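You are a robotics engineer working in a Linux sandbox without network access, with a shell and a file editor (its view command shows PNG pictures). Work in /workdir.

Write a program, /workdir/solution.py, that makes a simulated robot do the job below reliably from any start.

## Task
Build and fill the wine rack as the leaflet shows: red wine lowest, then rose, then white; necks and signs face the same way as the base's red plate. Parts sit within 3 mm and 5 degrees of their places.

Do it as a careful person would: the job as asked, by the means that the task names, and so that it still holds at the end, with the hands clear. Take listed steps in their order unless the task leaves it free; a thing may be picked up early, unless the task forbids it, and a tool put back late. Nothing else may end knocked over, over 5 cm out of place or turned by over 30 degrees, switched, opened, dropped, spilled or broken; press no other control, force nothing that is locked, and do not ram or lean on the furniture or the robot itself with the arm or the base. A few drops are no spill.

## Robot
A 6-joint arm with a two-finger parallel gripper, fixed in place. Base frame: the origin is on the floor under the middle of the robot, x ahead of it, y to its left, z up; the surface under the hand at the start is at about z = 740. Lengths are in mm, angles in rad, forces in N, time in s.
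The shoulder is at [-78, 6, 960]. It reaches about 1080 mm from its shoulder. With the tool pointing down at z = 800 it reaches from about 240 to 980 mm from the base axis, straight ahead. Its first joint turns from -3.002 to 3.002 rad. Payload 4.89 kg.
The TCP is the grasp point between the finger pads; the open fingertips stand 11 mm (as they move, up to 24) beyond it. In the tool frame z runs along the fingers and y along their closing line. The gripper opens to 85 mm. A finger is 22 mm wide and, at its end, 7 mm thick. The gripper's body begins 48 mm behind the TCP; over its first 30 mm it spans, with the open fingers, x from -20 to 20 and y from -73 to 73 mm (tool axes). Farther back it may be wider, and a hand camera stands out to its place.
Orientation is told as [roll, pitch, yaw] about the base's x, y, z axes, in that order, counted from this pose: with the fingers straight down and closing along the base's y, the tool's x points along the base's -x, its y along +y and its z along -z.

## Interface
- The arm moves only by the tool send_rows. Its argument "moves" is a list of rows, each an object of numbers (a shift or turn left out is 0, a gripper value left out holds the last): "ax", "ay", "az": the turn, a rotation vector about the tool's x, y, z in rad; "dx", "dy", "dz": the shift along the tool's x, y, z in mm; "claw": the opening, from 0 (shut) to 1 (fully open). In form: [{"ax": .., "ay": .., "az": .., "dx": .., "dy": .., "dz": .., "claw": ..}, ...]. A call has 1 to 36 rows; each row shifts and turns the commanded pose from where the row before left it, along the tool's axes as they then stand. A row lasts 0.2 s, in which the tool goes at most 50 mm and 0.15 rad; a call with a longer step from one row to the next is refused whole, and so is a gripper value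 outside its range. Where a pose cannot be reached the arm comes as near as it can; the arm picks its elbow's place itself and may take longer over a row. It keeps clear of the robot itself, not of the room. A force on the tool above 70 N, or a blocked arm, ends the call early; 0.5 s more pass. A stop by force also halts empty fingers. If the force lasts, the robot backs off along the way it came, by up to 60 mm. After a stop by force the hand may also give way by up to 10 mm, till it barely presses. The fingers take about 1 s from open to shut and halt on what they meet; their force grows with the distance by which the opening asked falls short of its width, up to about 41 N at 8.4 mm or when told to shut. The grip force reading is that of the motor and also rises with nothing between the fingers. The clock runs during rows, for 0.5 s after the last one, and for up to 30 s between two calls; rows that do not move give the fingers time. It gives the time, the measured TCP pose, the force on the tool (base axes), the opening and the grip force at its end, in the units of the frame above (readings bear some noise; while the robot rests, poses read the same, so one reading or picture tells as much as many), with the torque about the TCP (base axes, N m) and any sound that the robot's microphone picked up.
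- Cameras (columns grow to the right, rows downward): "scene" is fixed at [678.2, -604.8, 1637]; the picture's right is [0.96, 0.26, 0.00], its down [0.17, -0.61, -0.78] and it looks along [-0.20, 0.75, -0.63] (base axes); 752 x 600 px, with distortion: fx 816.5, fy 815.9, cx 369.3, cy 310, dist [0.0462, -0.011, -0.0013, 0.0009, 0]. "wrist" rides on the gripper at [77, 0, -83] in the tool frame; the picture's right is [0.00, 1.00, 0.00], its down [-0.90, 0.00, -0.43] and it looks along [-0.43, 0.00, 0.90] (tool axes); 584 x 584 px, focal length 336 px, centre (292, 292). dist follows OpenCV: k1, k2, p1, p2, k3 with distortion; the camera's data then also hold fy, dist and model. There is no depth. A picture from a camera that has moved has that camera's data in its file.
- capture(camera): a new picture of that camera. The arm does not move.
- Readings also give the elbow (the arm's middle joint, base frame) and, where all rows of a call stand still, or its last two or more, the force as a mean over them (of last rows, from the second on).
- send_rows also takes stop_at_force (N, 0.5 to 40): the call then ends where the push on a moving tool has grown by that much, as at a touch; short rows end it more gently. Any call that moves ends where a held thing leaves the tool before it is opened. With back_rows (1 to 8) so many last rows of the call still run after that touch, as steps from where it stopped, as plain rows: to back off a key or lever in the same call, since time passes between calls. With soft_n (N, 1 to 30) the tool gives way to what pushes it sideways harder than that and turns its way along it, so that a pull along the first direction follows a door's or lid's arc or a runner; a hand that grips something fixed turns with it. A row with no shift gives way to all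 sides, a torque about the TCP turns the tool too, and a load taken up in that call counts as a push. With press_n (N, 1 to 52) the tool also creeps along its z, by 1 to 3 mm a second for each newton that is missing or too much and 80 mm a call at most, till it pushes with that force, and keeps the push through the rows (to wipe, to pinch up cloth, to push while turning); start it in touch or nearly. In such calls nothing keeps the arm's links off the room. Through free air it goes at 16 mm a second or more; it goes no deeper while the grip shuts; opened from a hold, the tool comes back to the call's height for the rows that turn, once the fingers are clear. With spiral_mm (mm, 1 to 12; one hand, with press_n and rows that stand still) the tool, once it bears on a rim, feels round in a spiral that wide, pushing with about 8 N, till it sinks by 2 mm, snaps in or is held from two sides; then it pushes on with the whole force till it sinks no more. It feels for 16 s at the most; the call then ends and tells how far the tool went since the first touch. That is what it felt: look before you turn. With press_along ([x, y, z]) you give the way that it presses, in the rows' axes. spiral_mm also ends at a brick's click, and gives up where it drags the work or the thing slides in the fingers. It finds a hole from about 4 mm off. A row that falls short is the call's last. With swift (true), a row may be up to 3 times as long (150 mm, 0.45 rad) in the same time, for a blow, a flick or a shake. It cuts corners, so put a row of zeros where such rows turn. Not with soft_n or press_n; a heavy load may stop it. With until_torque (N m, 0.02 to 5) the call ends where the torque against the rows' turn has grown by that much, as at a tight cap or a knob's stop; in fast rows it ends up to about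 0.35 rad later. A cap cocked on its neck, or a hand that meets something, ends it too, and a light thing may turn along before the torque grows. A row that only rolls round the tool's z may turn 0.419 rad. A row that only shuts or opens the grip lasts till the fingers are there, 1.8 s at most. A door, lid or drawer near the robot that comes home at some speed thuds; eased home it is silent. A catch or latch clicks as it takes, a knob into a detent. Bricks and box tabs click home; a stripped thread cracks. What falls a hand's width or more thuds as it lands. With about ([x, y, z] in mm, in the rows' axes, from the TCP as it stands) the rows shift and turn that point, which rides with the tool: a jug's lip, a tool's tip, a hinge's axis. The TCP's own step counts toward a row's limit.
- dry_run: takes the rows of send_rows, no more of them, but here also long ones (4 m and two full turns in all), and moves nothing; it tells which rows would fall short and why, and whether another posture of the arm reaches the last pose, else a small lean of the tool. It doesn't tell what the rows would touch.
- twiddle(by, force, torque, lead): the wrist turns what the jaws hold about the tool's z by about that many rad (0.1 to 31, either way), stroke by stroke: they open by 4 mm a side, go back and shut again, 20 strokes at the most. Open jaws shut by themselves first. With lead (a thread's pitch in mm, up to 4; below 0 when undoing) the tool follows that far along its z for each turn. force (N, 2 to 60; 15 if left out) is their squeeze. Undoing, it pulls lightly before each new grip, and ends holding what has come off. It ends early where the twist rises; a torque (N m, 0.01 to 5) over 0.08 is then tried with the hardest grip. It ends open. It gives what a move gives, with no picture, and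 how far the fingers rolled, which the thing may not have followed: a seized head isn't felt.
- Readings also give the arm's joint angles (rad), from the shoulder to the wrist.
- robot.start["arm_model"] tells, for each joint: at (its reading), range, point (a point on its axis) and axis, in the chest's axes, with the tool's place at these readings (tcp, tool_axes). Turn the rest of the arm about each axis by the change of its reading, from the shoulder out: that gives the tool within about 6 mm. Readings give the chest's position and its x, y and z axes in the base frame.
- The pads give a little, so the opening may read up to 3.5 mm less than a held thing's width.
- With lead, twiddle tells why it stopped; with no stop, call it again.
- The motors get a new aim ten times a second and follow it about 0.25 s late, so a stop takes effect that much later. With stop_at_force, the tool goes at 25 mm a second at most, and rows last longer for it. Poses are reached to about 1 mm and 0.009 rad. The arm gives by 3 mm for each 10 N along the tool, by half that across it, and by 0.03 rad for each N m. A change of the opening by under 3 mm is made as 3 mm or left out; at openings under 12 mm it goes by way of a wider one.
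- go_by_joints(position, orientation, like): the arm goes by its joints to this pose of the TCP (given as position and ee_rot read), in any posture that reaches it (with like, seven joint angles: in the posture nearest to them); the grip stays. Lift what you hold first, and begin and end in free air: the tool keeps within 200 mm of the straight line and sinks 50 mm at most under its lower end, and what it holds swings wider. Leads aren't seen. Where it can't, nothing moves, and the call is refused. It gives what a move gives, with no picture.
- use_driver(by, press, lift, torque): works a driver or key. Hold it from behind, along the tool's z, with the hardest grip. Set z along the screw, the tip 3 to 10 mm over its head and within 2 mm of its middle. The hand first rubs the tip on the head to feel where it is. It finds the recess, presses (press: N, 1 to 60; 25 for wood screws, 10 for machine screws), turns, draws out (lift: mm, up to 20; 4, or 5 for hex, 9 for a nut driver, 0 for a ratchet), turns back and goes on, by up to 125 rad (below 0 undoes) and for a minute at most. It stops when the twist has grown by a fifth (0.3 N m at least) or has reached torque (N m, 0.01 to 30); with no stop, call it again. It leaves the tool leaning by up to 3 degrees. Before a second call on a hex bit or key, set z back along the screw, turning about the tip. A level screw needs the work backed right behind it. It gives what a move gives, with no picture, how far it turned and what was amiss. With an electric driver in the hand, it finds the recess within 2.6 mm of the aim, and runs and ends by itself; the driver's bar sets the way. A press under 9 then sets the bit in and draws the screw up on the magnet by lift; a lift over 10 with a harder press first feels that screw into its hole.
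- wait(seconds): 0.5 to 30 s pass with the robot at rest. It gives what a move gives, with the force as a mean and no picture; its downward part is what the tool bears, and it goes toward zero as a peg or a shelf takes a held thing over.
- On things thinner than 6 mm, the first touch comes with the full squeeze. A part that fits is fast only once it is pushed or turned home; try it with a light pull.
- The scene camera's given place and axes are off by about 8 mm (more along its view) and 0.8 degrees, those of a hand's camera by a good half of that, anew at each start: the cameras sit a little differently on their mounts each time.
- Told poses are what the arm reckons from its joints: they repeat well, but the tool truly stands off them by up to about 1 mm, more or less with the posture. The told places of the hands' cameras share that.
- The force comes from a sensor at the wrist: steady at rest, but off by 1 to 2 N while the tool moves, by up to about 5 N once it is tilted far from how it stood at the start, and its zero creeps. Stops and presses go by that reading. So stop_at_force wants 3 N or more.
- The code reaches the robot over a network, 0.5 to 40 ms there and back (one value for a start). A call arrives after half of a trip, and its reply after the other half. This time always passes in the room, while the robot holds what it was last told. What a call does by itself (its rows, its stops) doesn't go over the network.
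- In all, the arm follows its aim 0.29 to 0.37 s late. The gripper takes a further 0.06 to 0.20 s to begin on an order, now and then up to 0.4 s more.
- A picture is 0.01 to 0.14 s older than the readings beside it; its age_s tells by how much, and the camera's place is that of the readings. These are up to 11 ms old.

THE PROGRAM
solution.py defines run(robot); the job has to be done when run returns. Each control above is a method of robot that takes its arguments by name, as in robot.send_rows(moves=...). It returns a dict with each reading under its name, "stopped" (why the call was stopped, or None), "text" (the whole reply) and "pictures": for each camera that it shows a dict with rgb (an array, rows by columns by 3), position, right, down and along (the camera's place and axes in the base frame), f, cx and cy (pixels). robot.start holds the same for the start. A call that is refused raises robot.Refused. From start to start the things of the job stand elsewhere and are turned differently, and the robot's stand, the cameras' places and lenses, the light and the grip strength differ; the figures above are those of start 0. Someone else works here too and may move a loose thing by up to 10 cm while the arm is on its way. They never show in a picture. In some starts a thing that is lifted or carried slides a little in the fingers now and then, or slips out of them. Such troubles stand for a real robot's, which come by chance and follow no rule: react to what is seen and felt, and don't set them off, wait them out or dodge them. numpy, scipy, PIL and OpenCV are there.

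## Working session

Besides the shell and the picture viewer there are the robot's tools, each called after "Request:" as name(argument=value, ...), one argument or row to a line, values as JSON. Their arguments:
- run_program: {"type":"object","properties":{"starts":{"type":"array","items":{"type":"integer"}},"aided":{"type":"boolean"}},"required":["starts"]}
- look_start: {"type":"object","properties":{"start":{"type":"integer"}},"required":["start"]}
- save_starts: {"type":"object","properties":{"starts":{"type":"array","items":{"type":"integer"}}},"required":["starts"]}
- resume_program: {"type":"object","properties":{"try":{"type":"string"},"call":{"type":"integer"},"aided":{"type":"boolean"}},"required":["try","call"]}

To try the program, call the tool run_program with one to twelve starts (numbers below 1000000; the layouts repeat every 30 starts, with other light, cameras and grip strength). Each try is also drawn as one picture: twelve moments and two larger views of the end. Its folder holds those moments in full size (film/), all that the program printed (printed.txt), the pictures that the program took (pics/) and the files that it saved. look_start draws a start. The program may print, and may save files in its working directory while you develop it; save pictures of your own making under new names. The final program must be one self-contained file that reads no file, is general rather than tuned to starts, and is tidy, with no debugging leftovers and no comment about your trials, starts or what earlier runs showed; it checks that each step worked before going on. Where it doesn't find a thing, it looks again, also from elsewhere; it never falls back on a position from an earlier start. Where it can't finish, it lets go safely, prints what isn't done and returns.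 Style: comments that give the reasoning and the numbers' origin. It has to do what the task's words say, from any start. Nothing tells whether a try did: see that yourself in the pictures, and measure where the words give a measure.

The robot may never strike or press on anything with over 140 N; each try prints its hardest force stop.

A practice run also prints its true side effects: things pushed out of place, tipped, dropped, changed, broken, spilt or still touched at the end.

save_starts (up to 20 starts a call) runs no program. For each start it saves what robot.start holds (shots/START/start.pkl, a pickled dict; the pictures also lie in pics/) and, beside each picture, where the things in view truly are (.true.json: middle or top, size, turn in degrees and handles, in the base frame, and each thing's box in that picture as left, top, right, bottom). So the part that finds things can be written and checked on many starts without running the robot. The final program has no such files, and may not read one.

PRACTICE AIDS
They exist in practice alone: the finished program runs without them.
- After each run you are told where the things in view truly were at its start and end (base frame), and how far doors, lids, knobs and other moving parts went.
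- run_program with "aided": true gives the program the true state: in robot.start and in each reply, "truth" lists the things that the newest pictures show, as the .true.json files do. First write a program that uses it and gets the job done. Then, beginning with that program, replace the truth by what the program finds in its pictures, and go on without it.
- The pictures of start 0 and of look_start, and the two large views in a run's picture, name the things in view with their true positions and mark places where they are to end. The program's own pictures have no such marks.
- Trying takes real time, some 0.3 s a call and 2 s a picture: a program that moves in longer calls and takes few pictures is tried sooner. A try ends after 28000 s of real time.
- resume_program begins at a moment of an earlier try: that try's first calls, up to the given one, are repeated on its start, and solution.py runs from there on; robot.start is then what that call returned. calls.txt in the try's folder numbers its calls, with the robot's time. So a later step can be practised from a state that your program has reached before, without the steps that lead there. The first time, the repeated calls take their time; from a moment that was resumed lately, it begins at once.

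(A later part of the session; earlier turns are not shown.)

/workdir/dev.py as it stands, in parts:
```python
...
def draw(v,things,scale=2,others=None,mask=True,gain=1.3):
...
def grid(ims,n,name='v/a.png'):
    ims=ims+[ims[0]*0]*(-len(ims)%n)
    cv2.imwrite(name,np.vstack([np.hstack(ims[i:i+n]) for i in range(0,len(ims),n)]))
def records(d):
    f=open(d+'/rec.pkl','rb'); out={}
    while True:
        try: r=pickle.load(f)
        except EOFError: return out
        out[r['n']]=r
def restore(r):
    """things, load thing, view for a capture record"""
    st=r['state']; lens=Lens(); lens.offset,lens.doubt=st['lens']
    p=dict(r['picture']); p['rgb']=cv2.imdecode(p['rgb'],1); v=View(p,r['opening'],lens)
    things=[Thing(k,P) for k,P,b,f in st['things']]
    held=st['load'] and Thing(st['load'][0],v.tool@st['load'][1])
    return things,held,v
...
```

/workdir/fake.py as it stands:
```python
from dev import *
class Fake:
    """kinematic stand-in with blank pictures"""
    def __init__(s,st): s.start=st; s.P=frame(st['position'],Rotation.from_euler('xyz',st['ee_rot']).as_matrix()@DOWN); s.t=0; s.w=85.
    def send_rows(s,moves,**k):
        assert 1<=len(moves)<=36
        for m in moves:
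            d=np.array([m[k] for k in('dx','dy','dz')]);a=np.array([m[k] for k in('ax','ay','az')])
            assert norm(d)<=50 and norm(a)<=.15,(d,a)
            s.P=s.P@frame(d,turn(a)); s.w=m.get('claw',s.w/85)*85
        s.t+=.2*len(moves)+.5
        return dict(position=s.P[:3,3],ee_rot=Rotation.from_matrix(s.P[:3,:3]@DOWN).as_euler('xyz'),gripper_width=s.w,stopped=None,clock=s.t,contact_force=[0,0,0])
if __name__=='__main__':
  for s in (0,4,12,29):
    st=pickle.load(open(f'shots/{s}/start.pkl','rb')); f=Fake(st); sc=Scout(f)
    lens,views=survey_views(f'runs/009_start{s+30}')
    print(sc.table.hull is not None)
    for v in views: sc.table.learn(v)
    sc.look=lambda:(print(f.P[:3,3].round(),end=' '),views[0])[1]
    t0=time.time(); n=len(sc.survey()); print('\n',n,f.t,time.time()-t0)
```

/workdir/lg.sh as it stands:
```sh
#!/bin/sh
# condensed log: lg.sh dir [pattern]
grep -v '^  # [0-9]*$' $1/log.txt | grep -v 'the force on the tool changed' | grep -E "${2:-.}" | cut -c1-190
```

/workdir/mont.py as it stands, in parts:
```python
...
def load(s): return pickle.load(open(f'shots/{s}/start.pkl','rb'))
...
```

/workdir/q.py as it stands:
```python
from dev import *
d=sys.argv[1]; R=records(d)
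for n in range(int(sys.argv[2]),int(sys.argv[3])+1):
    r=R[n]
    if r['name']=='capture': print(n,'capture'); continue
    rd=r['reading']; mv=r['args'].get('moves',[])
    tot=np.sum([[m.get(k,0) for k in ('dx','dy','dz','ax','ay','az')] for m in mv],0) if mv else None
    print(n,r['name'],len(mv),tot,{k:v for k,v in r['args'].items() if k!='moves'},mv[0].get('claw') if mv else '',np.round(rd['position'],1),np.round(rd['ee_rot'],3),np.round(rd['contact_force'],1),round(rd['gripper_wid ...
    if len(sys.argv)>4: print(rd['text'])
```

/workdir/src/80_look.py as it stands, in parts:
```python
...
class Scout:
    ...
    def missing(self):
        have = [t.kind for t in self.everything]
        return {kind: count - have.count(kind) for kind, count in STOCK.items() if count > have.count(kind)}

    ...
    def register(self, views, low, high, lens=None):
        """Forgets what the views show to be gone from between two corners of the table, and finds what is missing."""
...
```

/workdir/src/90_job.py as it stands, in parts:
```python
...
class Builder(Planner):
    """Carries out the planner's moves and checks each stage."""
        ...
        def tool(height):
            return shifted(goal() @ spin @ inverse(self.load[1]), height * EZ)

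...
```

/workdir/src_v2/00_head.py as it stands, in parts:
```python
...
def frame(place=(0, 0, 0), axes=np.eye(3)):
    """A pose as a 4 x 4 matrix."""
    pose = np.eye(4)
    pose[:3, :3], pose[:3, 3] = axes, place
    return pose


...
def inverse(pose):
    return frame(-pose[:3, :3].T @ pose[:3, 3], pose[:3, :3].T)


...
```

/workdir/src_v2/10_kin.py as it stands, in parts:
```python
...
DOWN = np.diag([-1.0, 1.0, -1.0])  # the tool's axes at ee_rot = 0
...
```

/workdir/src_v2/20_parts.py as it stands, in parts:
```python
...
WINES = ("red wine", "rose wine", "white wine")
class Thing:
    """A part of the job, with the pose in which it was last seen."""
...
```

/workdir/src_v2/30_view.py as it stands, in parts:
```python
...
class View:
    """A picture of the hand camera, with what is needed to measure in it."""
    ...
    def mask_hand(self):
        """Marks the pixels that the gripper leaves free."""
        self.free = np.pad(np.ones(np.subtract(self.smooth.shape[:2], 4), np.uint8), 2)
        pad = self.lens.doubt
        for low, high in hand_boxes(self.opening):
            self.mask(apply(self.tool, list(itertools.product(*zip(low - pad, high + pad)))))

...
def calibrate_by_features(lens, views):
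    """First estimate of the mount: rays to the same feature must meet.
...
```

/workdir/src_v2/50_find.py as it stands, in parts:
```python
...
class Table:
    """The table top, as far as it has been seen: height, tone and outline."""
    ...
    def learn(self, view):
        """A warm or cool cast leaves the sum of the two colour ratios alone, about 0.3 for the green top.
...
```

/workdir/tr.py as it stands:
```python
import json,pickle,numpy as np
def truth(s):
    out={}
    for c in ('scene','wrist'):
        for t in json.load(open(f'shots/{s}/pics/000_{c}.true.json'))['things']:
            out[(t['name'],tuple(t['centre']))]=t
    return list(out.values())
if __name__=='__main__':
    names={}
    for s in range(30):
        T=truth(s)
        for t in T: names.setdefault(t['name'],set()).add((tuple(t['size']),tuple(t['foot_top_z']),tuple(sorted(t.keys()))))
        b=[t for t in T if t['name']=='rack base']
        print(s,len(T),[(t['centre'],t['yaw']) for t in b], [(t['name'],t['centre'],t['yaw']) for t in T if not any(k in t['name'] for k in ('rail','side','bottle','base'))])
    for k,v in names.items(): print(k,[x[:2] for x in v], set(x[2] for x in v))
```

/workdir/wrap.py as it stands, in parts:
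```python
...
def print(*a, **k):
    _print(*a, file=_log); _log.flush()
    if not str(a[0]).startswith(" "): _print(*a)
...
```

```bash
cd /workdir && free -m; cat /sys/fs/cgroup/memory.max 2>/dev/null; cat > q6.py <<'E'
from fake import *
import resource,faulthandler; faulthandler.enable()
def mem(t): print(t,resource.getrusage(resource.RUSAGE_SELF).ru_maxrss//1024,'MB',round(time.process_time()),flush=True)
d=sys.argv[1]; R=records(d); mem('loaded')
s=pickle.load(open('shots/%d/start.pkl'%(int(d.split('start')[1])%30),'rb')); b=Builder(Fake(s))
vs=[]
for n in R:
    if R[n]['name']!='capture': continue
    if R[n]['state']['things']: st=R[n]['state']; break
    p=dict(R[n]['picture']); p['rgb']=cv2.imdecode(p['rgb'],1); vs.append(View(p,R[n]['opening'],b.lens)); st=R[n]['state']
del R
b.table=Table(740.,np.array([300.,300.]))
for v in vs: b.table.learn(v)
print(len(vs),b.table.hull.min(0),b.table.hull.max(0)); mem('views')
calibrate_by_features(b.lens,vs); mem('cal'); b.lens.doubt=3.
for v in vs: v.mask_hand()
b.register(vs,b.table.hull.min(0)-60,b.table.hull.max(0)+60,b.lens); mem('reg'); print(b.missing())
E
python q6.py runs/023_start164; python q6.py runs/023_start165; tail -3 runs/010_start84/printed.txt
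```

```text
               total        used        free      shared  buff/cache   available
Mem:            3984         374        2728          13        1112        3610
Swap:              0           0           0
loaded 102 MB 1
18 [-200.049 -103.624] [1243.454 1321.554]
views 212 MB 1
cal 284 MB 4
   marks base None None
   marks red sign None 2.3837876319885254
   marks black sign None 3.4306282997131348
reg 471 MB 27
{}
loaded 170 MB 1
17 [-164.436 -139.44 ] [1269.967 1204.383]
views 275 MB 1
cal 308 MB 3
   marks red sign None 0.5493707060813904
   marks black sign None 4.175693988800049
   marks base 1.8940379619598389 -0.430976927280426
reg 475 MB 25
{}
  File "solution.py", line 873, in follow
    raise Setback("the arm fell short of its aim")
<run_path>.Setback: the arm fell short of its aim
```

```bash
cd /workdir && cat > q7.py <<'E'
import tracemalloc,dev,functools
src=open('q6.py').read()
import fake
def watch(obj,name):
    f=getattr(obj,name)
    def g(*a,**k):
        c=tracemalloc.get_traced_memory()[0]; tracemalloc.reset_peak(); r=f(*a,**k); p=tracemalloc.get_traced_memory()[1]
        if p-c>25e6: print('   ',name,round(c/1e6),'+',round((p-c)/1e6))
        return r
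    setattr(obj,name,g)
for o,n in((dev.Plan,'layer'),(dev.Plan,'spots'),(dev.Plan,'__init__'),(dev,'refine'),(dev,'support')): watch(o,n)
tracemalloc.start(); exec(src)
E
python q7.py runs/023_start164; sh lg.sh runs/023_start169 | awk '/ == 8 /,0' | head -90
```

```text
loaded 102 MB 1
18 [-200.049 -103.624] [1243.454 1321.554]
views 212 MB 1
cal 309 MB 4
    __init__ 102 + 47
    __init__ 136 + 39
    layer 163 + 78
    layer 163 + 29
    layer 163 + 78
    spots 166 + 30
    layer 163 + 78
    spots 166 + 48
    layer 163 + 78
    spots 166 + 178
    layer 163 + 78
    layer 163 + 78
    layer 163 + 29
    spots 164 + 44
   marks base None None
   marks red sign None 2.3837876319885254
   marks black sign None 3.4306282997131348
reg 483 MB 35
{}
 == 8 rose wine True t 430 cost 9.35 1.2 [ 0.  1. -0.]
   locate rose wine 1 0.81 86.0 [0.555 0.024]
   locate rose wine 1 0.86 312.0 [0.11 0.03]
   gripped None 51.3 37.5 [-1.4  0.6 -1.3] [0.755 0.004]
   in hand [0.87] [ 2.07  0.28 -0.08] [ 0.    -0.051 -0.   ]
   locate base 9 0.88 284.0 [0.494 0.002]
   in hand [0.92] [ 0.2  -0.04 -0.53] [-0.    -0.005  0.   ]
   locate base 9 0.95 409.0 [0.583 0.001]
   off [ 1.58  0.01 -0.56] 0.0045
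   down [-0.58  0.89  5.06] [-0.9  0.3 -1.1]
   in hand [0.88] [ 0.16 -0.02  0.06] [-0.001 -0.013  0.001]
   locate base 9 0.95 386.0 [0.042 0.   ]
   off [-1.44 -0.01 -0.57] 0.0092
   down [-0.16  0.81  5.67] [-0.5  0.  -3.1]
   in hand [0.89] [0.1  0.01 0.08] [-0.    -0.008  0.   ]
   locate base 9 0.62 384.0 [0.257 0.001]
   off [-1.03  0.23  0.28] 0.0046
   down [-1.67 -0.23  5.02] [-1.1  0.3 -2.4]
Setback: the rose wine does not go home.
   at 8 [392. 476. 924.] 51.3
   locate base 9 0.85 1341.0 [0.424 0.006]
   locate dark rail 1 0.92 705.0 [0.279 0.001]
   sits dark rail True [ 0.11 -0.65  0.  ] 0.001
   locate red sign 1 0.89 229.0 [0.207 0.001]
   locate black sign 1 0.9 206.0 [0.233 0.003]
Setback: there is no room to set the rose wine down.
   at 8 [ 552.  531. 1099.] 51.3
   locate side board 1 0.97 380.0 [0.328 0.   ]
   locate side board 1 0.96 454.0 [0.107 0.   ]
   locate side board 1 0.96 484.0 [0.248 0.   ]
   locate white wine 1 0.84 278.0 [0.243 0.04 ]
   locate rose wine 1 0.85 369.0 [2.272 0.023]
 == 8 rose wine True t 529 cost 9.28 1.2 [-0.  1. -0.]
   locate rose wine 1 0.85 87.0 [0.71  0.021]
   locate rose wine 1 0.93 315.0 [0.219 0.014]
   gripped None 51.6 37.3 [-0.1 -1.   1.7] [1.03  0.004]
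   in hand [0.88] [ 2.15  0.3  -0.24] [-0.    -0.052  0.   ]
   locate base 9 0.89 283.0 [0.398 0.007]
   in hand [0.9] [ 0.26 -0.04 -0.34] [ 0.    -0.007 -0.   ]
   locate base 9 0.95 396.0 [0.432 0.002]
   off [ 1.07  0.28 -0.62] 0.0104
   down [-1.07  0.92  5.52] [-0.9  0.7 -1.3]
   in hand [0.87] [-0.07  0.    0.06] [-0.001 -0.005  0.001]
   locate base 9 0.95 389.0 [0.531 0.   ]
   off [-1.65  0.48 -0.27] 0.0057
   down [-1.15  0.52  5.27] [-0.7  0.2 -1.7]
   in hand [0.88] [ 0.02 -0.   -0.04] [-0.    -0.005  0.   ]
   locate base 9 0.94 392.0 [0.419 0.001]
   off [-0.21  0.89 -0.12] 0.0103
   down [-1.09 -0.09  6.02] [-0.6  0.1 -2.8]
Setback: the rose wine does not go home.
   at 8 [392. 475. 924.] 51.6
   locate base 9 0.87 1783.0 [0.833 0.003]
   locate dark rail 1 0.91 805.0 [0.105 0.001]
   sits dark rail True [ 0.19 -0.59  0.  ] 0.001
   locate oak rail 1 0.9 69.0 [0.318 0.001]
   sits oak rail True [ 0.28 -0.16 -0.  ] 0.001
   locate red sign 1 0.9 235.0 [0.177 0.002]
   locate black sign 1 0.91 296.0 [0.122 0.004]
Setback: there is no room to set the rose wine down.
   at 8 [ 588.  466. 1076.] 51.6
   locate side board 1 0.97 478.0 [0.116 0.   ]
   locate white wine 1 0.79 340.0 [0.131 0.031]
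   locate rose wine 1 0.83 359.0 [0.254 0.008]
   locate rose wine 1 0.8 365.0 [2.642 0.004]
 == 8 rose wine True t 636 cost 9.27 1.2 [-0.  1. -0.]
   locate rose wine 1 0.88 86.0 [0.333 0.013]
   locate rose wine 1 0.86 313.0 [0.208 0.004]
   gripped None 51.6 37.3 [-1.  -0.9  1.2] [1.186 0.005]
   in hand [0.86] [ 2.32  0.39 -0.97] [ 0.    -0.054 -0.001]
   locate base 9 0.87 278.0 [0.556 0.004]
   in hand [0.88] [ 0.39 -0.05 -0.19] [ 0.    -0.008 -0.   ]
   locate base 9 0.95 392.0 [0.191 0.002]
   off [ 0.71  0.02 -0.77] 0.0126
   down [-0.21  0.88  5.57] [-0.1 -0.3 -2.8]
   in hand [0.91] [0.42 0.04 0.46] [-0.001 -0.028  0.001]
   locate base 9 0.95 385.0 [0.111 0.   ]
   off [-1.08 -0.11 -0.08] 0.0196
   down [-0.82 -0.09  6.78] [-1.3  0.  -1.3]
   in hand [0.92] [-0.26  0.08 -0.  ] [-0.001 -0.011  0.001]
   locate base 9 0.95 376.0 [0.183 0.   ]
   off [-0.44  0.71  0.17] 0.0046
   down [-0.46  0.19  5.73] [-0.3  0.4 -2.7]
Setback: the rose wine does not go home.
   at 8 [391. 474. 923.] 51.6
   locate base 9 0.88 1147.0 [0.467 0.004]
   locate dark rail 1 0.93 527.0 [0.103 0.   ]
   sits dark rail True [ 0.29 -0.56  0.  ] 0.0
   locate oak rail 1 0.91 43.0 [0.398 0.003]
   sits oak rail True [ 0.64  0.02 -0.  ] 0.003
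```

```bash
cd /workdir && cat > q8.py <<'E'
import re,glob,sys
for d in sorted(glob.glob(sys.argv[1])):
    L=open(d+'/log.txt').read().split('\n ==')
    for blk in L:
        h=blk.split('\n')[0]
        if 'wine True' not in h: continue
        m=re.match(r' (\d+) (\w+) wine True t (\d+) cost (\S+) (\S+)',h)
        downs=[x.split()[-1] for x in re.findall(r'down \[(.*?)\]',blk)]
        sits=re.findall(r'sits %s wine (\w+) \[(.*?)\]'%m[2],blk)
        inh=re.findall(r'in hand .*\[(.*?)\]\n',blk)
        print(d[-3:],m[1],m[2][:3],'t',m[3],'g',m[5],'tilt',[x.split()[1] for x in inh[:3]],'down',' '.join(downs[:4]),'sits',[' '.join(s[1].split()[:2]) for s in sits[:2]],'BAD' if 'not sit' in blk else '','NOHOME' if 'go home' in blk else '')
E
python q8.py 'runs/023*' | tr -d "'" | cut -c1-170
```

```text
133 2 red t 198 g 1.2 tilt [-0.052, 0.023] down 1.22 sits [0.26 -1.4] BAD 
133 2 red t 242 g 0 tilt [0.007, -0.001] down -0.26 sits [0.51 0.2]  
133 3 red t 279 g 1.2 tilt [-0.002, -0.] down 0.71 sits [-0.23 0.44, 0.49 0.03]  
133 8 ros t 479 g 1.2 tilt [-0.041, -0.005] down 0.49 sits [0.2 -1.85] BAD 
133 8 ros t 524 g 0 tilt [-0.012, -0.002] down -0.42 sits [0.2 -1.18]  
133 9 ros t 561 g 1.2 tilt [-0.003, -0.008] down 1.92 sits [0.42 1.81, 0.28 -0.63] BAD 
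133 9 ros t 603 g 0 tilt [-0.013, -0.006] down 0.35 sits [0.4 -1.22, 0.24 -0.29]  
133 14 whi t 833 g 1.2 tilt [-0.004, 0.117] down -2.74 sits [0. 0.] BAD 
133 14 whi t 876 g 0 tilt [] down  sits []  
133 14 whi t 1018 g 1.2 tilt [] down  sits []  
133 14 whi t 1093 g 2 tilt [-0.118, 0.001] down  sits []  
133 14 whi t 1177 g 2 tilt [-0.015, -0.003] down 2.32 sits [] BAD 
133 10 ros t 1542 g 0 tilt [-0.018, -0.011, -0.] down 5.32 5.72 5.73 5.39 sits [-1.25 -1.21, -2.48 -1.39] BAD NOHOME
138 2 red t 150 g 0.4 tilt [0.002, -0.003] down -1.14 sits [0.61 -0.75]  
138 3 red t 191 g 2 tilt [-0.038, -0.032] down 0.07 sits [0.76 -0.73, -0.06 -0.8]  
138 8 ros t 379 g 1.2 tilt [0.011, -0.031] down 1.57 sits [0.55 1.18]  
138 9 ros t 424 g 2 tilt [0.008, -0.013] down -0.64 sits [0.28 -0.3, 0.12 1.3]  
138 9 ros t 630 g 0 tilt [-0.02, -0.004] down 1.83 sits [0.32 0.8, 0.27 -0.01]  
138 14 whi t 883 g 0.4 tilt [0.001, -0.034] down 2.21 sits [0.68 1.05]  
138 15 whi t 927 g 0.4 tilt [-0.009, -0.016] down 2.14 sits [0.7 1.67, 0.91 1.38] BAD 
138 15 whi t 978 g 0 tilt [-0.027, 0.016] down -0.8 sits [0.96 0.41, 1.18 1.62]  
160 2 red t 157 g 0.4 tilt [-0., 0.] down -1.39 sits [-0.25 -0.5]  
160 3 red t 200 g 2 tilt [-0.026] down 1.69 sits [-0.56 -0.04, -0.4 -0.79]  
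161 2 red t 178 g 1.2 tilt [0.025, -0.024] down -1.08 sits [0.49 0.33]  
161 3 red t 224 g 1.2 tilt [0.004, 0.007] down -1.26 sits [-0.39 -1.72, 0.42 -0.1] BAD 
161 3 red t 272 g 0 tilt [0.014, -0.005] down -0.57 sits [0.32 0.59, 0.1 1.86]  
161 8 ros t 453 g 1.2 tilt [0.011, -0.013] down 1.36 sits [0.55 1.87] BAD 
161 8 ros t 500 g 0 tilt [-0.009, 0.002] down -0.35 sits [0.26 0.41]  
161 9 ros t 534 g 0.4 tilt [-0.006, -0.004] down -0.46 sits [-0.13 0.1, 0.24 0.49]  
161 14 whi t 726 g 1.2 tilt [0.015, -0.002] down 0.78 sits [-0.22 1.49] BAD 
161 14 whi t 775 g 0 tilt [-0.011, 0.001] down -0.16 sits [-0.04 1.03]  
161 15 whi t 810 g 0.4 tilt [-0.027, -0.011] down 1.97 sits [-0.3 -0.25, -0.3 0.87]  
162 2 red t 155 g 1.2 tilt [-0.02, 0.006] down 0.21 sits [-0.67 -1.2]  
162 3 red t 242 g 0 tilt [0.005, 0.012] down -0.15 sits [0.51 0.22, -0.77 -1.]  
162 8 ros t 472 g 1.2 tilt [0.011, -0.007] down 0.07 sits [-0.44 0.46]  
162 9 ros t 560 g 0 tilt [0.012, 0.006] down 0.34 sits [0.54 0.27, -0.02 1.29]  
162 14 whi t 788 g 1.2 tilt [0.006, -0.] down 0.61 sits [-0.2 2.02] BAD 
162 14 whi t 833 g 0 tilt [-0.008, -0.001] down 0.02 sits [0.12 -0.84]  
162 15 whi t 913 g 0 tilt [0.008, 0.001] down 0.8 sits [-0.05 -0.39, -0.28 -0.4]  
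165 2 red t 150 g 0.4 tilt [-0.048, 0.003] down 1.63 sits [0.24 1.51] BAD 
165 2 red t 191 g 0 tilt [-0.023, 0.003] down 1.39 sits [0.62 0.33]  
165 3 red t 224 g 1.2 tilt [-0.015, 0.013] down -0.1 sits [0.7 -1.41, 0.86 0.19] BAD 
165 3 red t 268 g 0 tilt [0.01, -0.01] down 0.95 sits [0.58 -0.42, 0.85 1.29]  
165 8 ros t 450 g 1.2 tilt [-0.009, -0.007] down 1.84 sits [0.45 1.77] BAD 
165 8 ros t 492 g 0 tilt [-0.015, -0.002] down 0.96 sits [0.31 -0.23]  
165 9 ros t 564 g 1.2 tilt [-0.01, 0.009] down -0.28 sits [0.43 0.49, 0.15 0.25]  
165 14 whi t 758 g 0.4 tilt [-0.029, -0.003] down 2.26 sits [0.33 0.62]  
165 15 whi t 799 g 0.4 tilt [-0.017, -0.021, -0.046] down 3.42 4.39 3.92 -2.17 sits [0.7 1.05, 0.45 -1.91] BAD NOHOME
165 15 whi t 890 g 0 tilt [-0.004, 0.] down 0.21 sits [0.62 0.57, 0.93 1.36]  
167 2 red t 164 g 1.2 tilt [-0.005, -0.022] down 2.47 sits [-0.42 2.04] BAD 
167 2 red t 205 g 0 tilt [-0.005, -0.027] down 1.91 sits [0.16 0.39]  
167 3 red t 236 g 1.2 tilt [0.017, -0.031] down 0.77 sits [0.66 0.96, -0.07 1.44]  
167 8 ros t 424 g 0.4 tilt [-0.015, 0.001] down -3.8 sits [0.08 -1.98] BAD 
167 8 ros t 462 g 0 tilt [-0.001, 0.009] down -3.59 sits [0.12 -0.97]  
167 9 ros t 493 g 0.4 tilt [0.002, 0.014] down -0.44 sits [0.22 -0.41, 0.37 -0.67]  
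167 14 whi t 686 g 0.4 tilt [0., 0.001] down -1.51 sits [0.6 -0.02]  
167 15 whi t 728 g 1.2 tilt [-0., -0.003] down 0.15 sits [0.32 1.12, 0.81 0.56]  
169 2 red t 182 g 2 tilt [0.015, 0.014] down -0.42 sits [0.38 0.71]  
169 3 red t 223 g 2 tilt [-0.063, -0.014, -0.028] down 6.91 7.35 2.67 sits [0.27 -1.09, 0.16 1.77]  
169 8 ros t 430 g 1.2 tilt [-0.051, -0.005, -0.013] down 5.06 5.67 5.02 sits []  NOHOME
169 8 ros t 529 g 1.2 tilt [-0.052, -0.007, -0.005] down 5.52 5.27 6.02 sits []  NOHOME
169 8 ros t 636 g 1.2 tilt [-0.054, -0.008, -0.028] down 5.57 6.78 5.73 3.82 sits []  NOHOME
169 8 ros t 782 g 1.2 tilt [-0.054, -0.014, -0.009] down 6.01 5.51 6.15 5.61 sits []  NOHOME
169 8 ros t 928 g 1.2 tilt [-0.051, -0.015, -0.007] down 6.36 6.11 6.69 sits []  NOHOME
170 2 red t 151 g 1.2 tilt [-0.019, 0.01] down 1.63 sits [-0.47 -0.5]  
170 3 red t 192 g 1.2 tilt [-0.01, 0.001] down 0.86 sits [-0.59 -1.15, -0.34 -0.51]  
170 8 ros t 372 g 0.4 tilt [-0.005, 0.008] down 0.05 sits [0.04 -0.39]  
170 9 ros t 412 g 1.2 tilt [0.006, -0.008] down 1.31 sits [-0.13 1.92, -0.11 0.32] BAD 
170 9 ros t 450 g 0 tilt [-0.093, -0.002, -0.025] down 5.87 4.19 4.56 5.91 sits [-0.44 0.24]  NOHOME
170 9 ros t 578 g 0.4 tilt [-0.015, 0.029] down 0.53 sits [-0.29 0.65, -0.32 -0.01]  
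170 14 whi t 757 g 0.4 tilt [-0.018, -0.004] down 2.31 sits [-0.51 1.23]  
170 15 whi t 796 g 0.4 tilt [-0.038, -0.006] down 1.21 sits [-0.7 -0.73, -0.81 1.29]  
171 2 red t 171 g 1.2 tilt [-0.002, 0.003] down 1.12 sits [-0.7 1.]  
171 3 red t 218 g 1.2 tilt [-0.012, 0.012] down -0.73 sits [-0.34 -0.49, -0.58 0.99]  
171 8 ros t 426 g 1.2 tilt [-0.03, -0.015, -0.007] down 3.33 2.21 sits [-0.05 -1.82] BAD 
171 8 ros t 480 g 0 tilt [-0.012, -0.004] down 1.24 sits [-0.13 1.14]  
171 9 ros t 512 g 1.2 tilt [-0.013, 0.] down 2.44 sits [-0.58 1.46, -0.39 0.64] BAD 
171 9 ros t 552 g 0 tilt [-0.019, 0.] down 0.26 sits [-0.68 -0.83, -0.52 0.5]  
171 14 whi t 747 g 0.4 tilt [0.011, -0.013] down 0.69 sits [-0.52 -0.23]  
171 15 whi t 792 g 1.2 tilt [-0.032, -0.008, 0.036] down 3.74 0.55 sits [-0.24 1.91, -0.69 -0.3] BAD 
171 15 whi t 839 g 0 tilt [-0.01, 0.002] down -0.15 sits [-0.32 0.86, -0.78 0.15]  
172 2 red t 174 g 0 tilt [] down  sits []  
172 2 red t 211 g 1.2 tilt [0.003, -0.021] down 0.83 sits [-0.22 -0.18]  
172 3 red t 259 g 0 tilt [0.021, -0.] down -0.61 sits [-0.09 1.45, -0.09 -0.35] BAD 
172 3 red t 296 g 0 tilt [0.016, -0.002] down -0.66 sits [0.11 1.19, -0.04 -0.56]  
172 8 ros t 484 g 0.4 tilt [0.009, -0.008] down 1.88 sits [0.42 1.63] BAD 
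172 8 ros t 526 g 0 tilt [-0.01, -0.001] down 0.55 sits [0.52 1.12]  
172 9 ros t 559 g 1.2 tilt [0.003, -0.005] down 1.33 sits [0.04 2.11, 0.08 -0.15] BAD 
172 9 ros t 598 g 0 tilt [-0.016, -0.001] down 0.55 sits [0.01 0.16, 0.13 0.54]  
172 14 whi t 780 g 0.4 tilt [-0.068, 0.007] down 3.06 sits [0.28 2.12] BAD 
172 14 whi t 826 g 0 tilt [0.001, -0.002] down -0.93 sits [0.41 -0.57]  
172 15 whi t 860 g 1.2 tilt [0.001, 0.003] down 1.4 sits [0.28 2.98, 0.92 -0.37] BAD 
172 15 whi t 901 g 0 tilt [-0.007, 0.002] down -0.24 sits [0.61 0.82, 0.56 -0.21]  
```

```bash
cd /workdir && awk '/ == 8 rose wine True t 430/,/Setback/' runs/023_start169/log.txt | grep -E "#|hand|down" | cut -c1-100 | head -20
```

```text
  # 204
  # 206
  # 212
   in hand [0.87] [ 2.07  0.28 -0.08] [ 0.    -0.051 -0.   ]
  # 214
   in hand [0.92] [ 0.2  -0.04 -0.53] [-0.    -0.005  0.   ]
  # 216 stopped: stopped in row 14: the force on the tool changed by as much as was asked; the comma
   down [-0.58  0.89  5.06] [-0.9  0.3 -1.1]
  # 218
   in hand [0.88] [ 0.16 -0.02  0.06] [-0.001 -0.013  0.001]
  # 220 stopped: stopped in row 14: the force on the tool changed by as much as was asked; the comma
   down [-0.16  0.81  5.67] [-0.5  0.  -3.1]
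  # 222
   in hand [0.89] [0.1  0.01 0.08] [-0.    -0.008  0.   ]
  # 224 stopped: stopped in row 15: the force on the tool changed by as much as was asked; the comma
   down [-1.67 -0.23  5.02] [-1.1  0.3 -2.4]
```

```bash
cd /workdir && python - <<'E'
from dev import *
d='runs/023_start169'; R=records(d); ims=[]
for i in (214,218):
    things,held,v=restore(R[i]); st=R[i+1]['state']; held=Thing(st['load'][0],v.tool@st['load'][1])
    ims.append(draw(v,things+[held],1.25,mask=False))
grid(ims,2)
E
python q.py runs/023_start169 215 220 | cut -c1-250
```

```text
215 send_rows 4 [-4.284 -3.294  6.83  -0.003  0.    -0.004] {} None [391.1 475.9 917. ] [ 0.642  0.594 -1.962] [ 0.  -0.6 -2.9] 51.3 None [0.93 0.4  2.21 3.34 2.06 2.9 ]
216 send_rows 16 [-16.77  -15.38   20.106  -0.003   0.     -0.004] {'stop_at_force': 8.0} None [390.4 477.1 895.7] [ 0.648  0.585 -1.96 ] [-0.9  0.3 -1.1] 51.3 stopped in row 14: the force on the tool changed by as much as was asked; the commanded po
217 send_rows 7 [ 15.541  15.428 -18.945   0.002   0.006   0.003] {} None [392.4 476.  925.1] [ 0.651  0.597 -1.956] [ 0.3 -0.4 -4. ] 51.3 None [0.93 0.39 2.21 3.33 2.06 2.9 ]
218 capture
219 send_rows 4 [-5.278 -5.17   4.576  0.004  0.008 -0.002] {} None [390.2 475.5 916.9] [ 0.653  0.604 -1.948] [ 0.3 -0.8 -3.1] 51.3 None [0.93 0.41 2.22 3.37 2.06 2.89]
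220 send_rows 16 [-16.616 -15.027  20.524   0.001  -0.002  -0.001] {'stop_at_force': 8.0} None [390.8 476.8 896.2] [ 0.648  0.595 -1.955] [-0.5  0.  -3.1] 51.3 stopped in row 14: the force on the tool changed by as much as was asked; the commanded po
```

View /workdir/v/a.png

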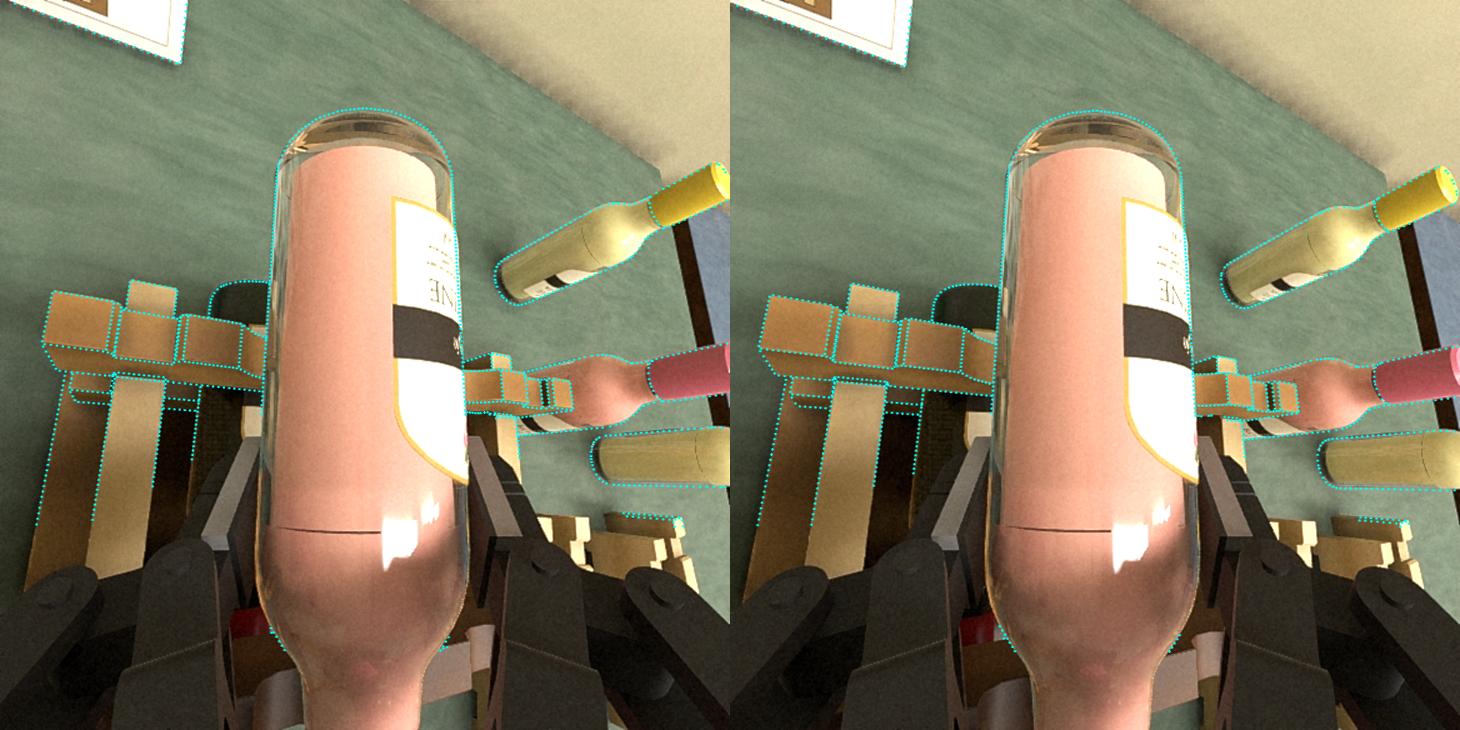

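```bash
cd /workdir && python - <<'E'
from dev import *
ims=[]
def held_views(d,kind=None):
    R=records(d)
    for n,r in R.items():
        if r['name']=='capture' and r['state']['load'] and r['state']['load'][0] in WINES: yield n,r,R.get(n+1)
def one(d,n):
    R=records(d); things,held,v=restore(R[n]); st=R[n+1]['state']; held=st['load'] and Thing(st['load'][0],v.tool@st['load'][1])
    im=draw(v,[held] if held else [],1,gain=1.6); cv2.putText(im,f'{d[-3:]} {n}',(5,25),0,.8,(255,255,255),2); return im
for d in ('runs/023_start133','runs/023_start169','runs/023_start170'):
    print(d,[(n,r['state']['load'][0][:3],r['state']['move'][2][0]) for n,r,_ in held_views(d)])
ims=[one('runs/023_start169',214)]
R=records('runs/023_start133'); ns=[n for n,r,_ in held_views('runs/023_start133') if r['state']['load'][0]=='white wine'][:2]
ims+=[one('runs/023_start133',n) for n in ns]
ns=[n for n,r,_ in held_views('runs/023_start169')]; ims+=[one('runs/023_start169',ns[3])]
ns=[n for n,r,_ in held_views('runs/023_start170') if r['state']['move'][2][0]==0]; ims+=[one('runs/023_start170',n) for n in ns[:2]]
grid(ims,3)
E
```

```text
runs/023_start133 [(104, 'red', 1.2), (106, 'red', 1.2), (122, 'red', 0), (124, 'red', 0), (140, 'red', 1.2), (142, 'red', 1.2), (233, 'ros', 1.2), (235, 'ros', 1.2), (251, 'ros', 0), (253, 'ros', 0), (269, 'ros', 1.2), (271, 'ros', 1.2), (287, 'ros', 0), (289, 'ros', 0), (397, 'whi', 1.2), (399, 'whi', 1.2), (526, 'whi', 2), (528, 'whi', 2), (531, 'whi', 2), (533, 'whi', 2), (535, 'whi', 2), (537, 'whi', 2), (539, 'whi', 2), (565, 'whi', 2), (567, 'whi', 2), (593, 'whi', 0), (595, 'whi', 0), (741, 'ros', 0), (743, 'ros', 0), (747, 'ros', 0), (751, 'ros', 0), (757, 'ros', 0), (759, 'ros', 0), (761, 'ros', 0), (763, 'ros', 0), (765, 'ros', 0), (767, 'ros',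 0), (769, 'ros', 0), (771, 'ros', 0), (773, 'ros', 0), (775, 'ros', 0), (777, 'ros', 0), (779, 'ros', 0), (781, 'ros', 0), (783, 'ros', 0), (785, 'ros', 0), (787, 'ros', 0), (789, 'ros', 0), (791, 'ros', 0), (793, 'ros', 0), (795, 'ros', 0), (797, 'ros', 0), (799, 'ros', 0), (801, 'ros', 0), (803, 'ros', 0), (807, 'ros', 0), (811, 'ros', 0), (817, 'ros', 0), (819, 'ros', 0), (821, 'ros', 0), (823, 'ros', 0), (825, 'ros', 0)]
runs/023_start169 [(94, 'red', 2), (96, 'red', 2), (112, 'red', 2), (114, 'red', 2), (118, 'red', 2), (122, 'red', 2), (212, 'ros', 1.2), (214, 'ros', 1.2), (218, 'ros', 1.2), (222, 'ros', 1.2), (228, 'ros', 1.2), (230, 'ros', 1.2), (232, 'ros', 1.2), (234, 'ros', 1.2), (236, 'ros', 1.2), (262, 'ros', 1.2), (264, 'ros', 1.2), (268, 'ros', 1.2), (272, 'ros', 1.2), (278, 'ros', 1.2), (280, 'ros', 1.2), (282, 'ros', 1.2), (284, 'ros', 1.2), (286, 'ros', 1.2), (314, 'ros', 1.2), (316, 'ros', 1.2), (320, 'ros', 1.2), (324, 'ros', 1.2), (330, 'ros', 1.2), (332, 'ros', 1.2), (334, 'ros', 1.2), (336, 'ros', 1.2), (338, 'ros', 1.2), (340, 'ros', 1.2), (342, 'ros', 1.2), (346, 'ros', 1.2), (350, 'ros', 1.2), (356, 'ros', 1.2), (358, 'ros', 1.2), (360, 'ros', 1.2), (362, 'ros', 1.2), (364, 'ros', 1.2), (390, 'ros', 1.2), (392, 'ros', 1.2), (396, 'ros', 1.2), (400, 'ros', 1.2), (406, 'ros', 1.2), (408, 'ros', 1.2), (410, 'ros', 1.2), (412, 'ros', 1.2), (414, 'ros', 1.2), (416, 'ros', 1.2), (418, 'ros', 1.2), (422, 'ros', 1.2), (426, 'ros', 1.2), (432, 'ros', 1.2), (434, 'ros', 1.2), (436, 'ros', 1.2), (438, 'ros', 1.2), (440, 'ros', 1.2), (466, 'ros', 1.2), (468, 'ros', 1.2), (472, 'ros', 1.2), (476, 'ros', 1.2), (482, 'ros', 1.2), (484, 'ros', 1.2), (486, 'ros', 1.2), (488, 'ros', 1.2), (490, 'ros', 1.2)]
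runs/023_start170 [(87, 'red', 1.2), (89, 'red', 1.2), (105, 'red', 1.2), (107, 'red', 1.2), (195, 'ros', 0.4), (197, 'ros', 0.4), (213, 'ros', 1.2), (215, 'ros', 1.2), (231, 'ros', 0), (233, 'ros', 0), (237, 'ros', 0), (241, 'ros', 0), (247, 'ros', 0), (249, 'ros', 0), (251, 'ros', 0), (253, 'ros', 0), (255, 'ros', 0), (257, 'ros', 0), (259, 'ros', 0), (263, 'ros', 0), (267, 'ros', 0), (273, 'ros', 0), (275, 'ros', 0), (277, 'ros', 0), (279, 'ros', 0), (281, 'ros', 0), (305, 'ros', 0.4), (307, 'ros', 0.4), (395, 'whi', 0.4), (397, 'whi', 0.4), (414, 'whi', 0.4), (416, 'whi', 0.4)]
```

View /workdir/v/a.png

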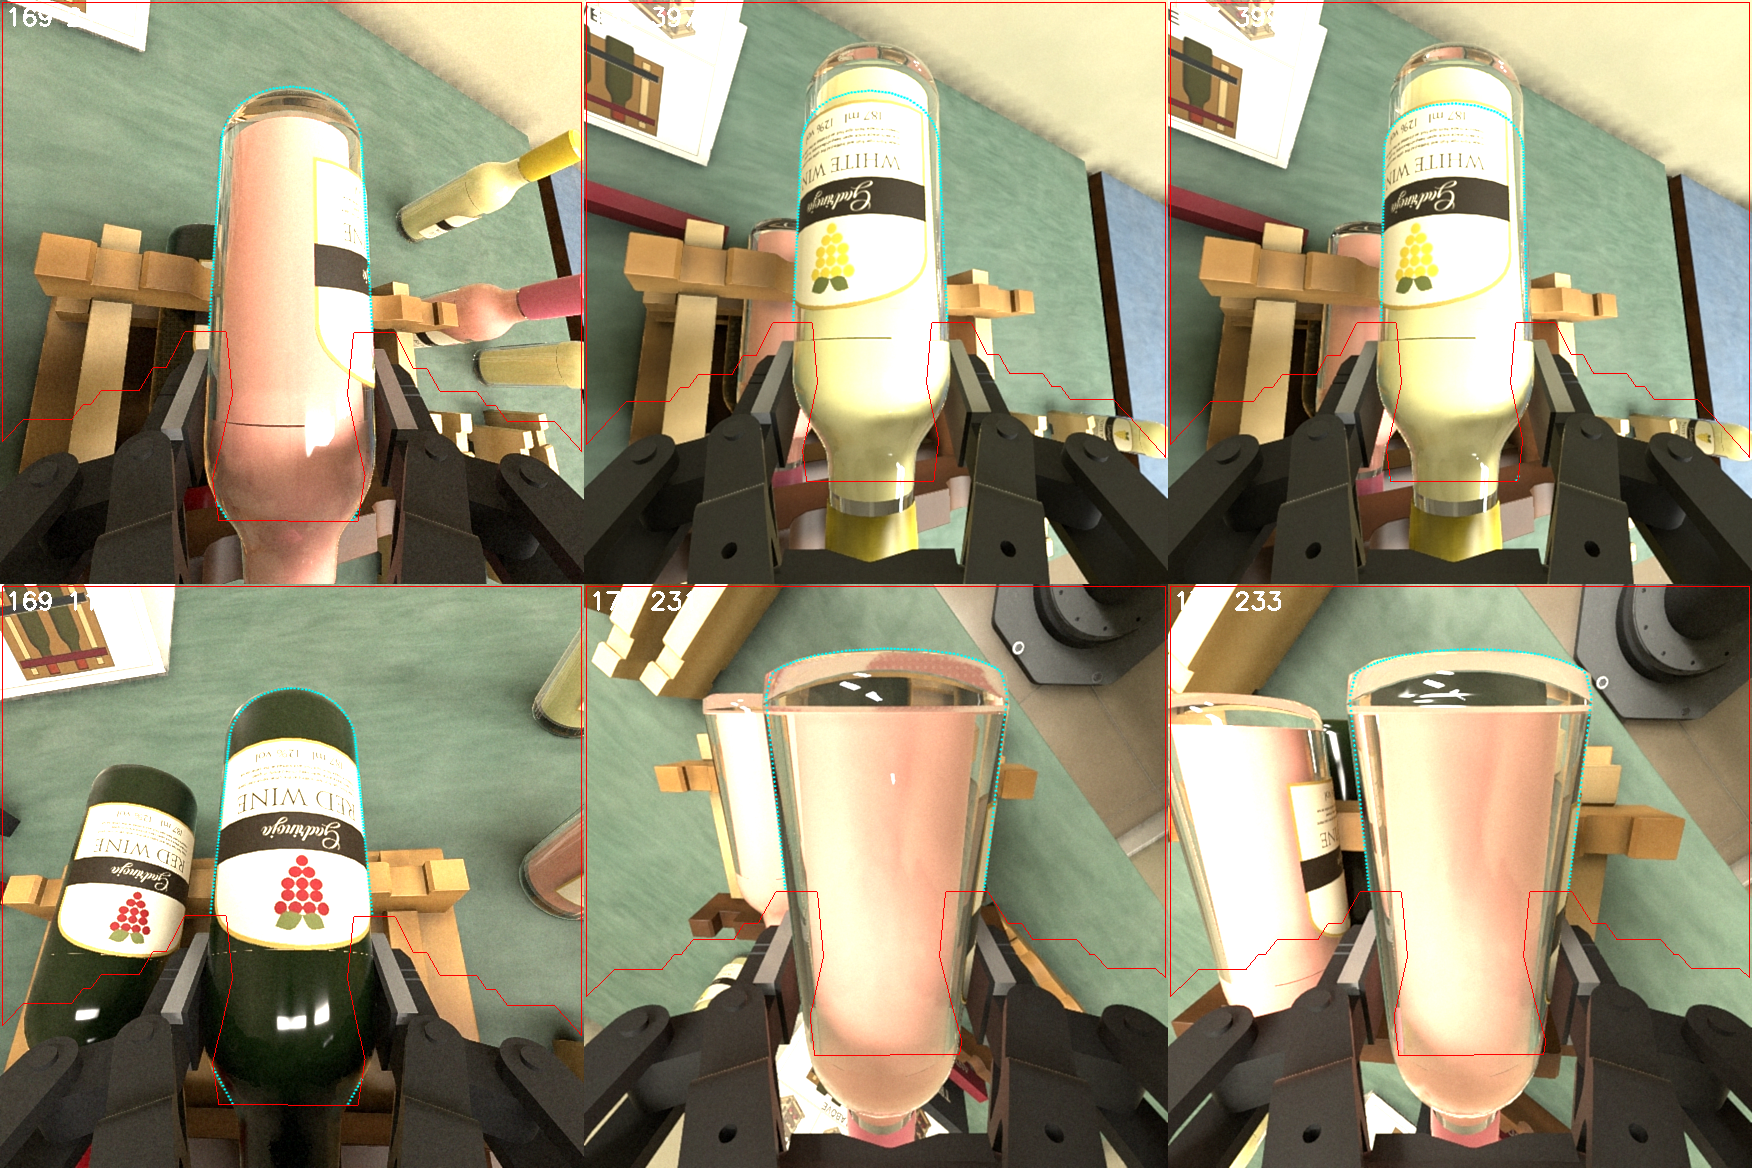

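```bash
cd /workdir && cat > b0.py <<'E'
from dev import *
out=[]
for d in sorted(glob.glob('runs/022*')+glob.glob('runs/023*')):
    R=records(d); N=max(R); n=1
    while n<N:
        st=R[n]['state']
        if not(st and st['load'] and st['load'][0] in WINES and st['move'][1] is not None): n+=1; continue
        n0=n
        while n<N and R[n]['state']['load']: n+=1
        caps=[k for k in range(n0,n) if R[k]['name']=='capture']
        if not caps or len(caps)>4: caps=caps[:2]; done=False
        else: done=True
        if not caps: continue
        e=dict(d=d[-3:],kind=st['load'][0],prior=st['load'][1],place=st['move'][1],g=st['move'][2][0],caps=[R[k] for k in caps],after=[R[k+1]['state'] for k in caps],done=False)
        a=next((k for k in range(n,min(n+5,N)) if R[k]['name']=='capture'),None)
        if done and a and R[n-1]['name']=='send_rows' and R[n-1]['reading']['gripper_width']>58:
            rd=R[n-2]['reading']; e['hand']=frame(rd['position'],Rotation.from_euler('xyz',rd['ee_rot']).as_matrix()@DOWN); e['force']=rd['contact_force']
            T=R[a+1]['state']['things']; base=[P for k,P,b,f in T if k=='base'][0]
            e['final']=inverse(base)@T[-1][1]; e['done']=T[-1][0]==e['kind']
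        out.append(e)
pickle.dump(out,open('lay/held.pkl','wb')); print(len(out),sum(e['done'] for e in out))
E
python b0.py; grep -A12 '== 14 white wine True t 833' runs/023_start133/log.txt | grep -v '#' | cut -c1-120
```

```text
138 128
 == 14 white wine True t 833 cost 8.88 1.2 [-0.  1. -0.]
   locate white wine 1 0.81 84.0 [0.685 0.002]
   locate white wine 1 0.73 239.0 [0.225 0.015]
   gripped None 51.1 26.8 [-2.1 -1.1  1.8] [0.314 0.002]
   in hand [0.55, 0.46, 0.38] [-0.13 -0.42 -0.62] [ 0.001 -0.004 -0.001]
   locate base 15 0.87 438.0 [0.272 0.001]
   in hand [0.6, 0.79] [-7.49 -0.12  5.98] [-0.     0.117  0.   ]
   locate base 15 0.87 446.0 [0.2 0. ]
   off [-1.58  5.52  9.04] 0.1189
```

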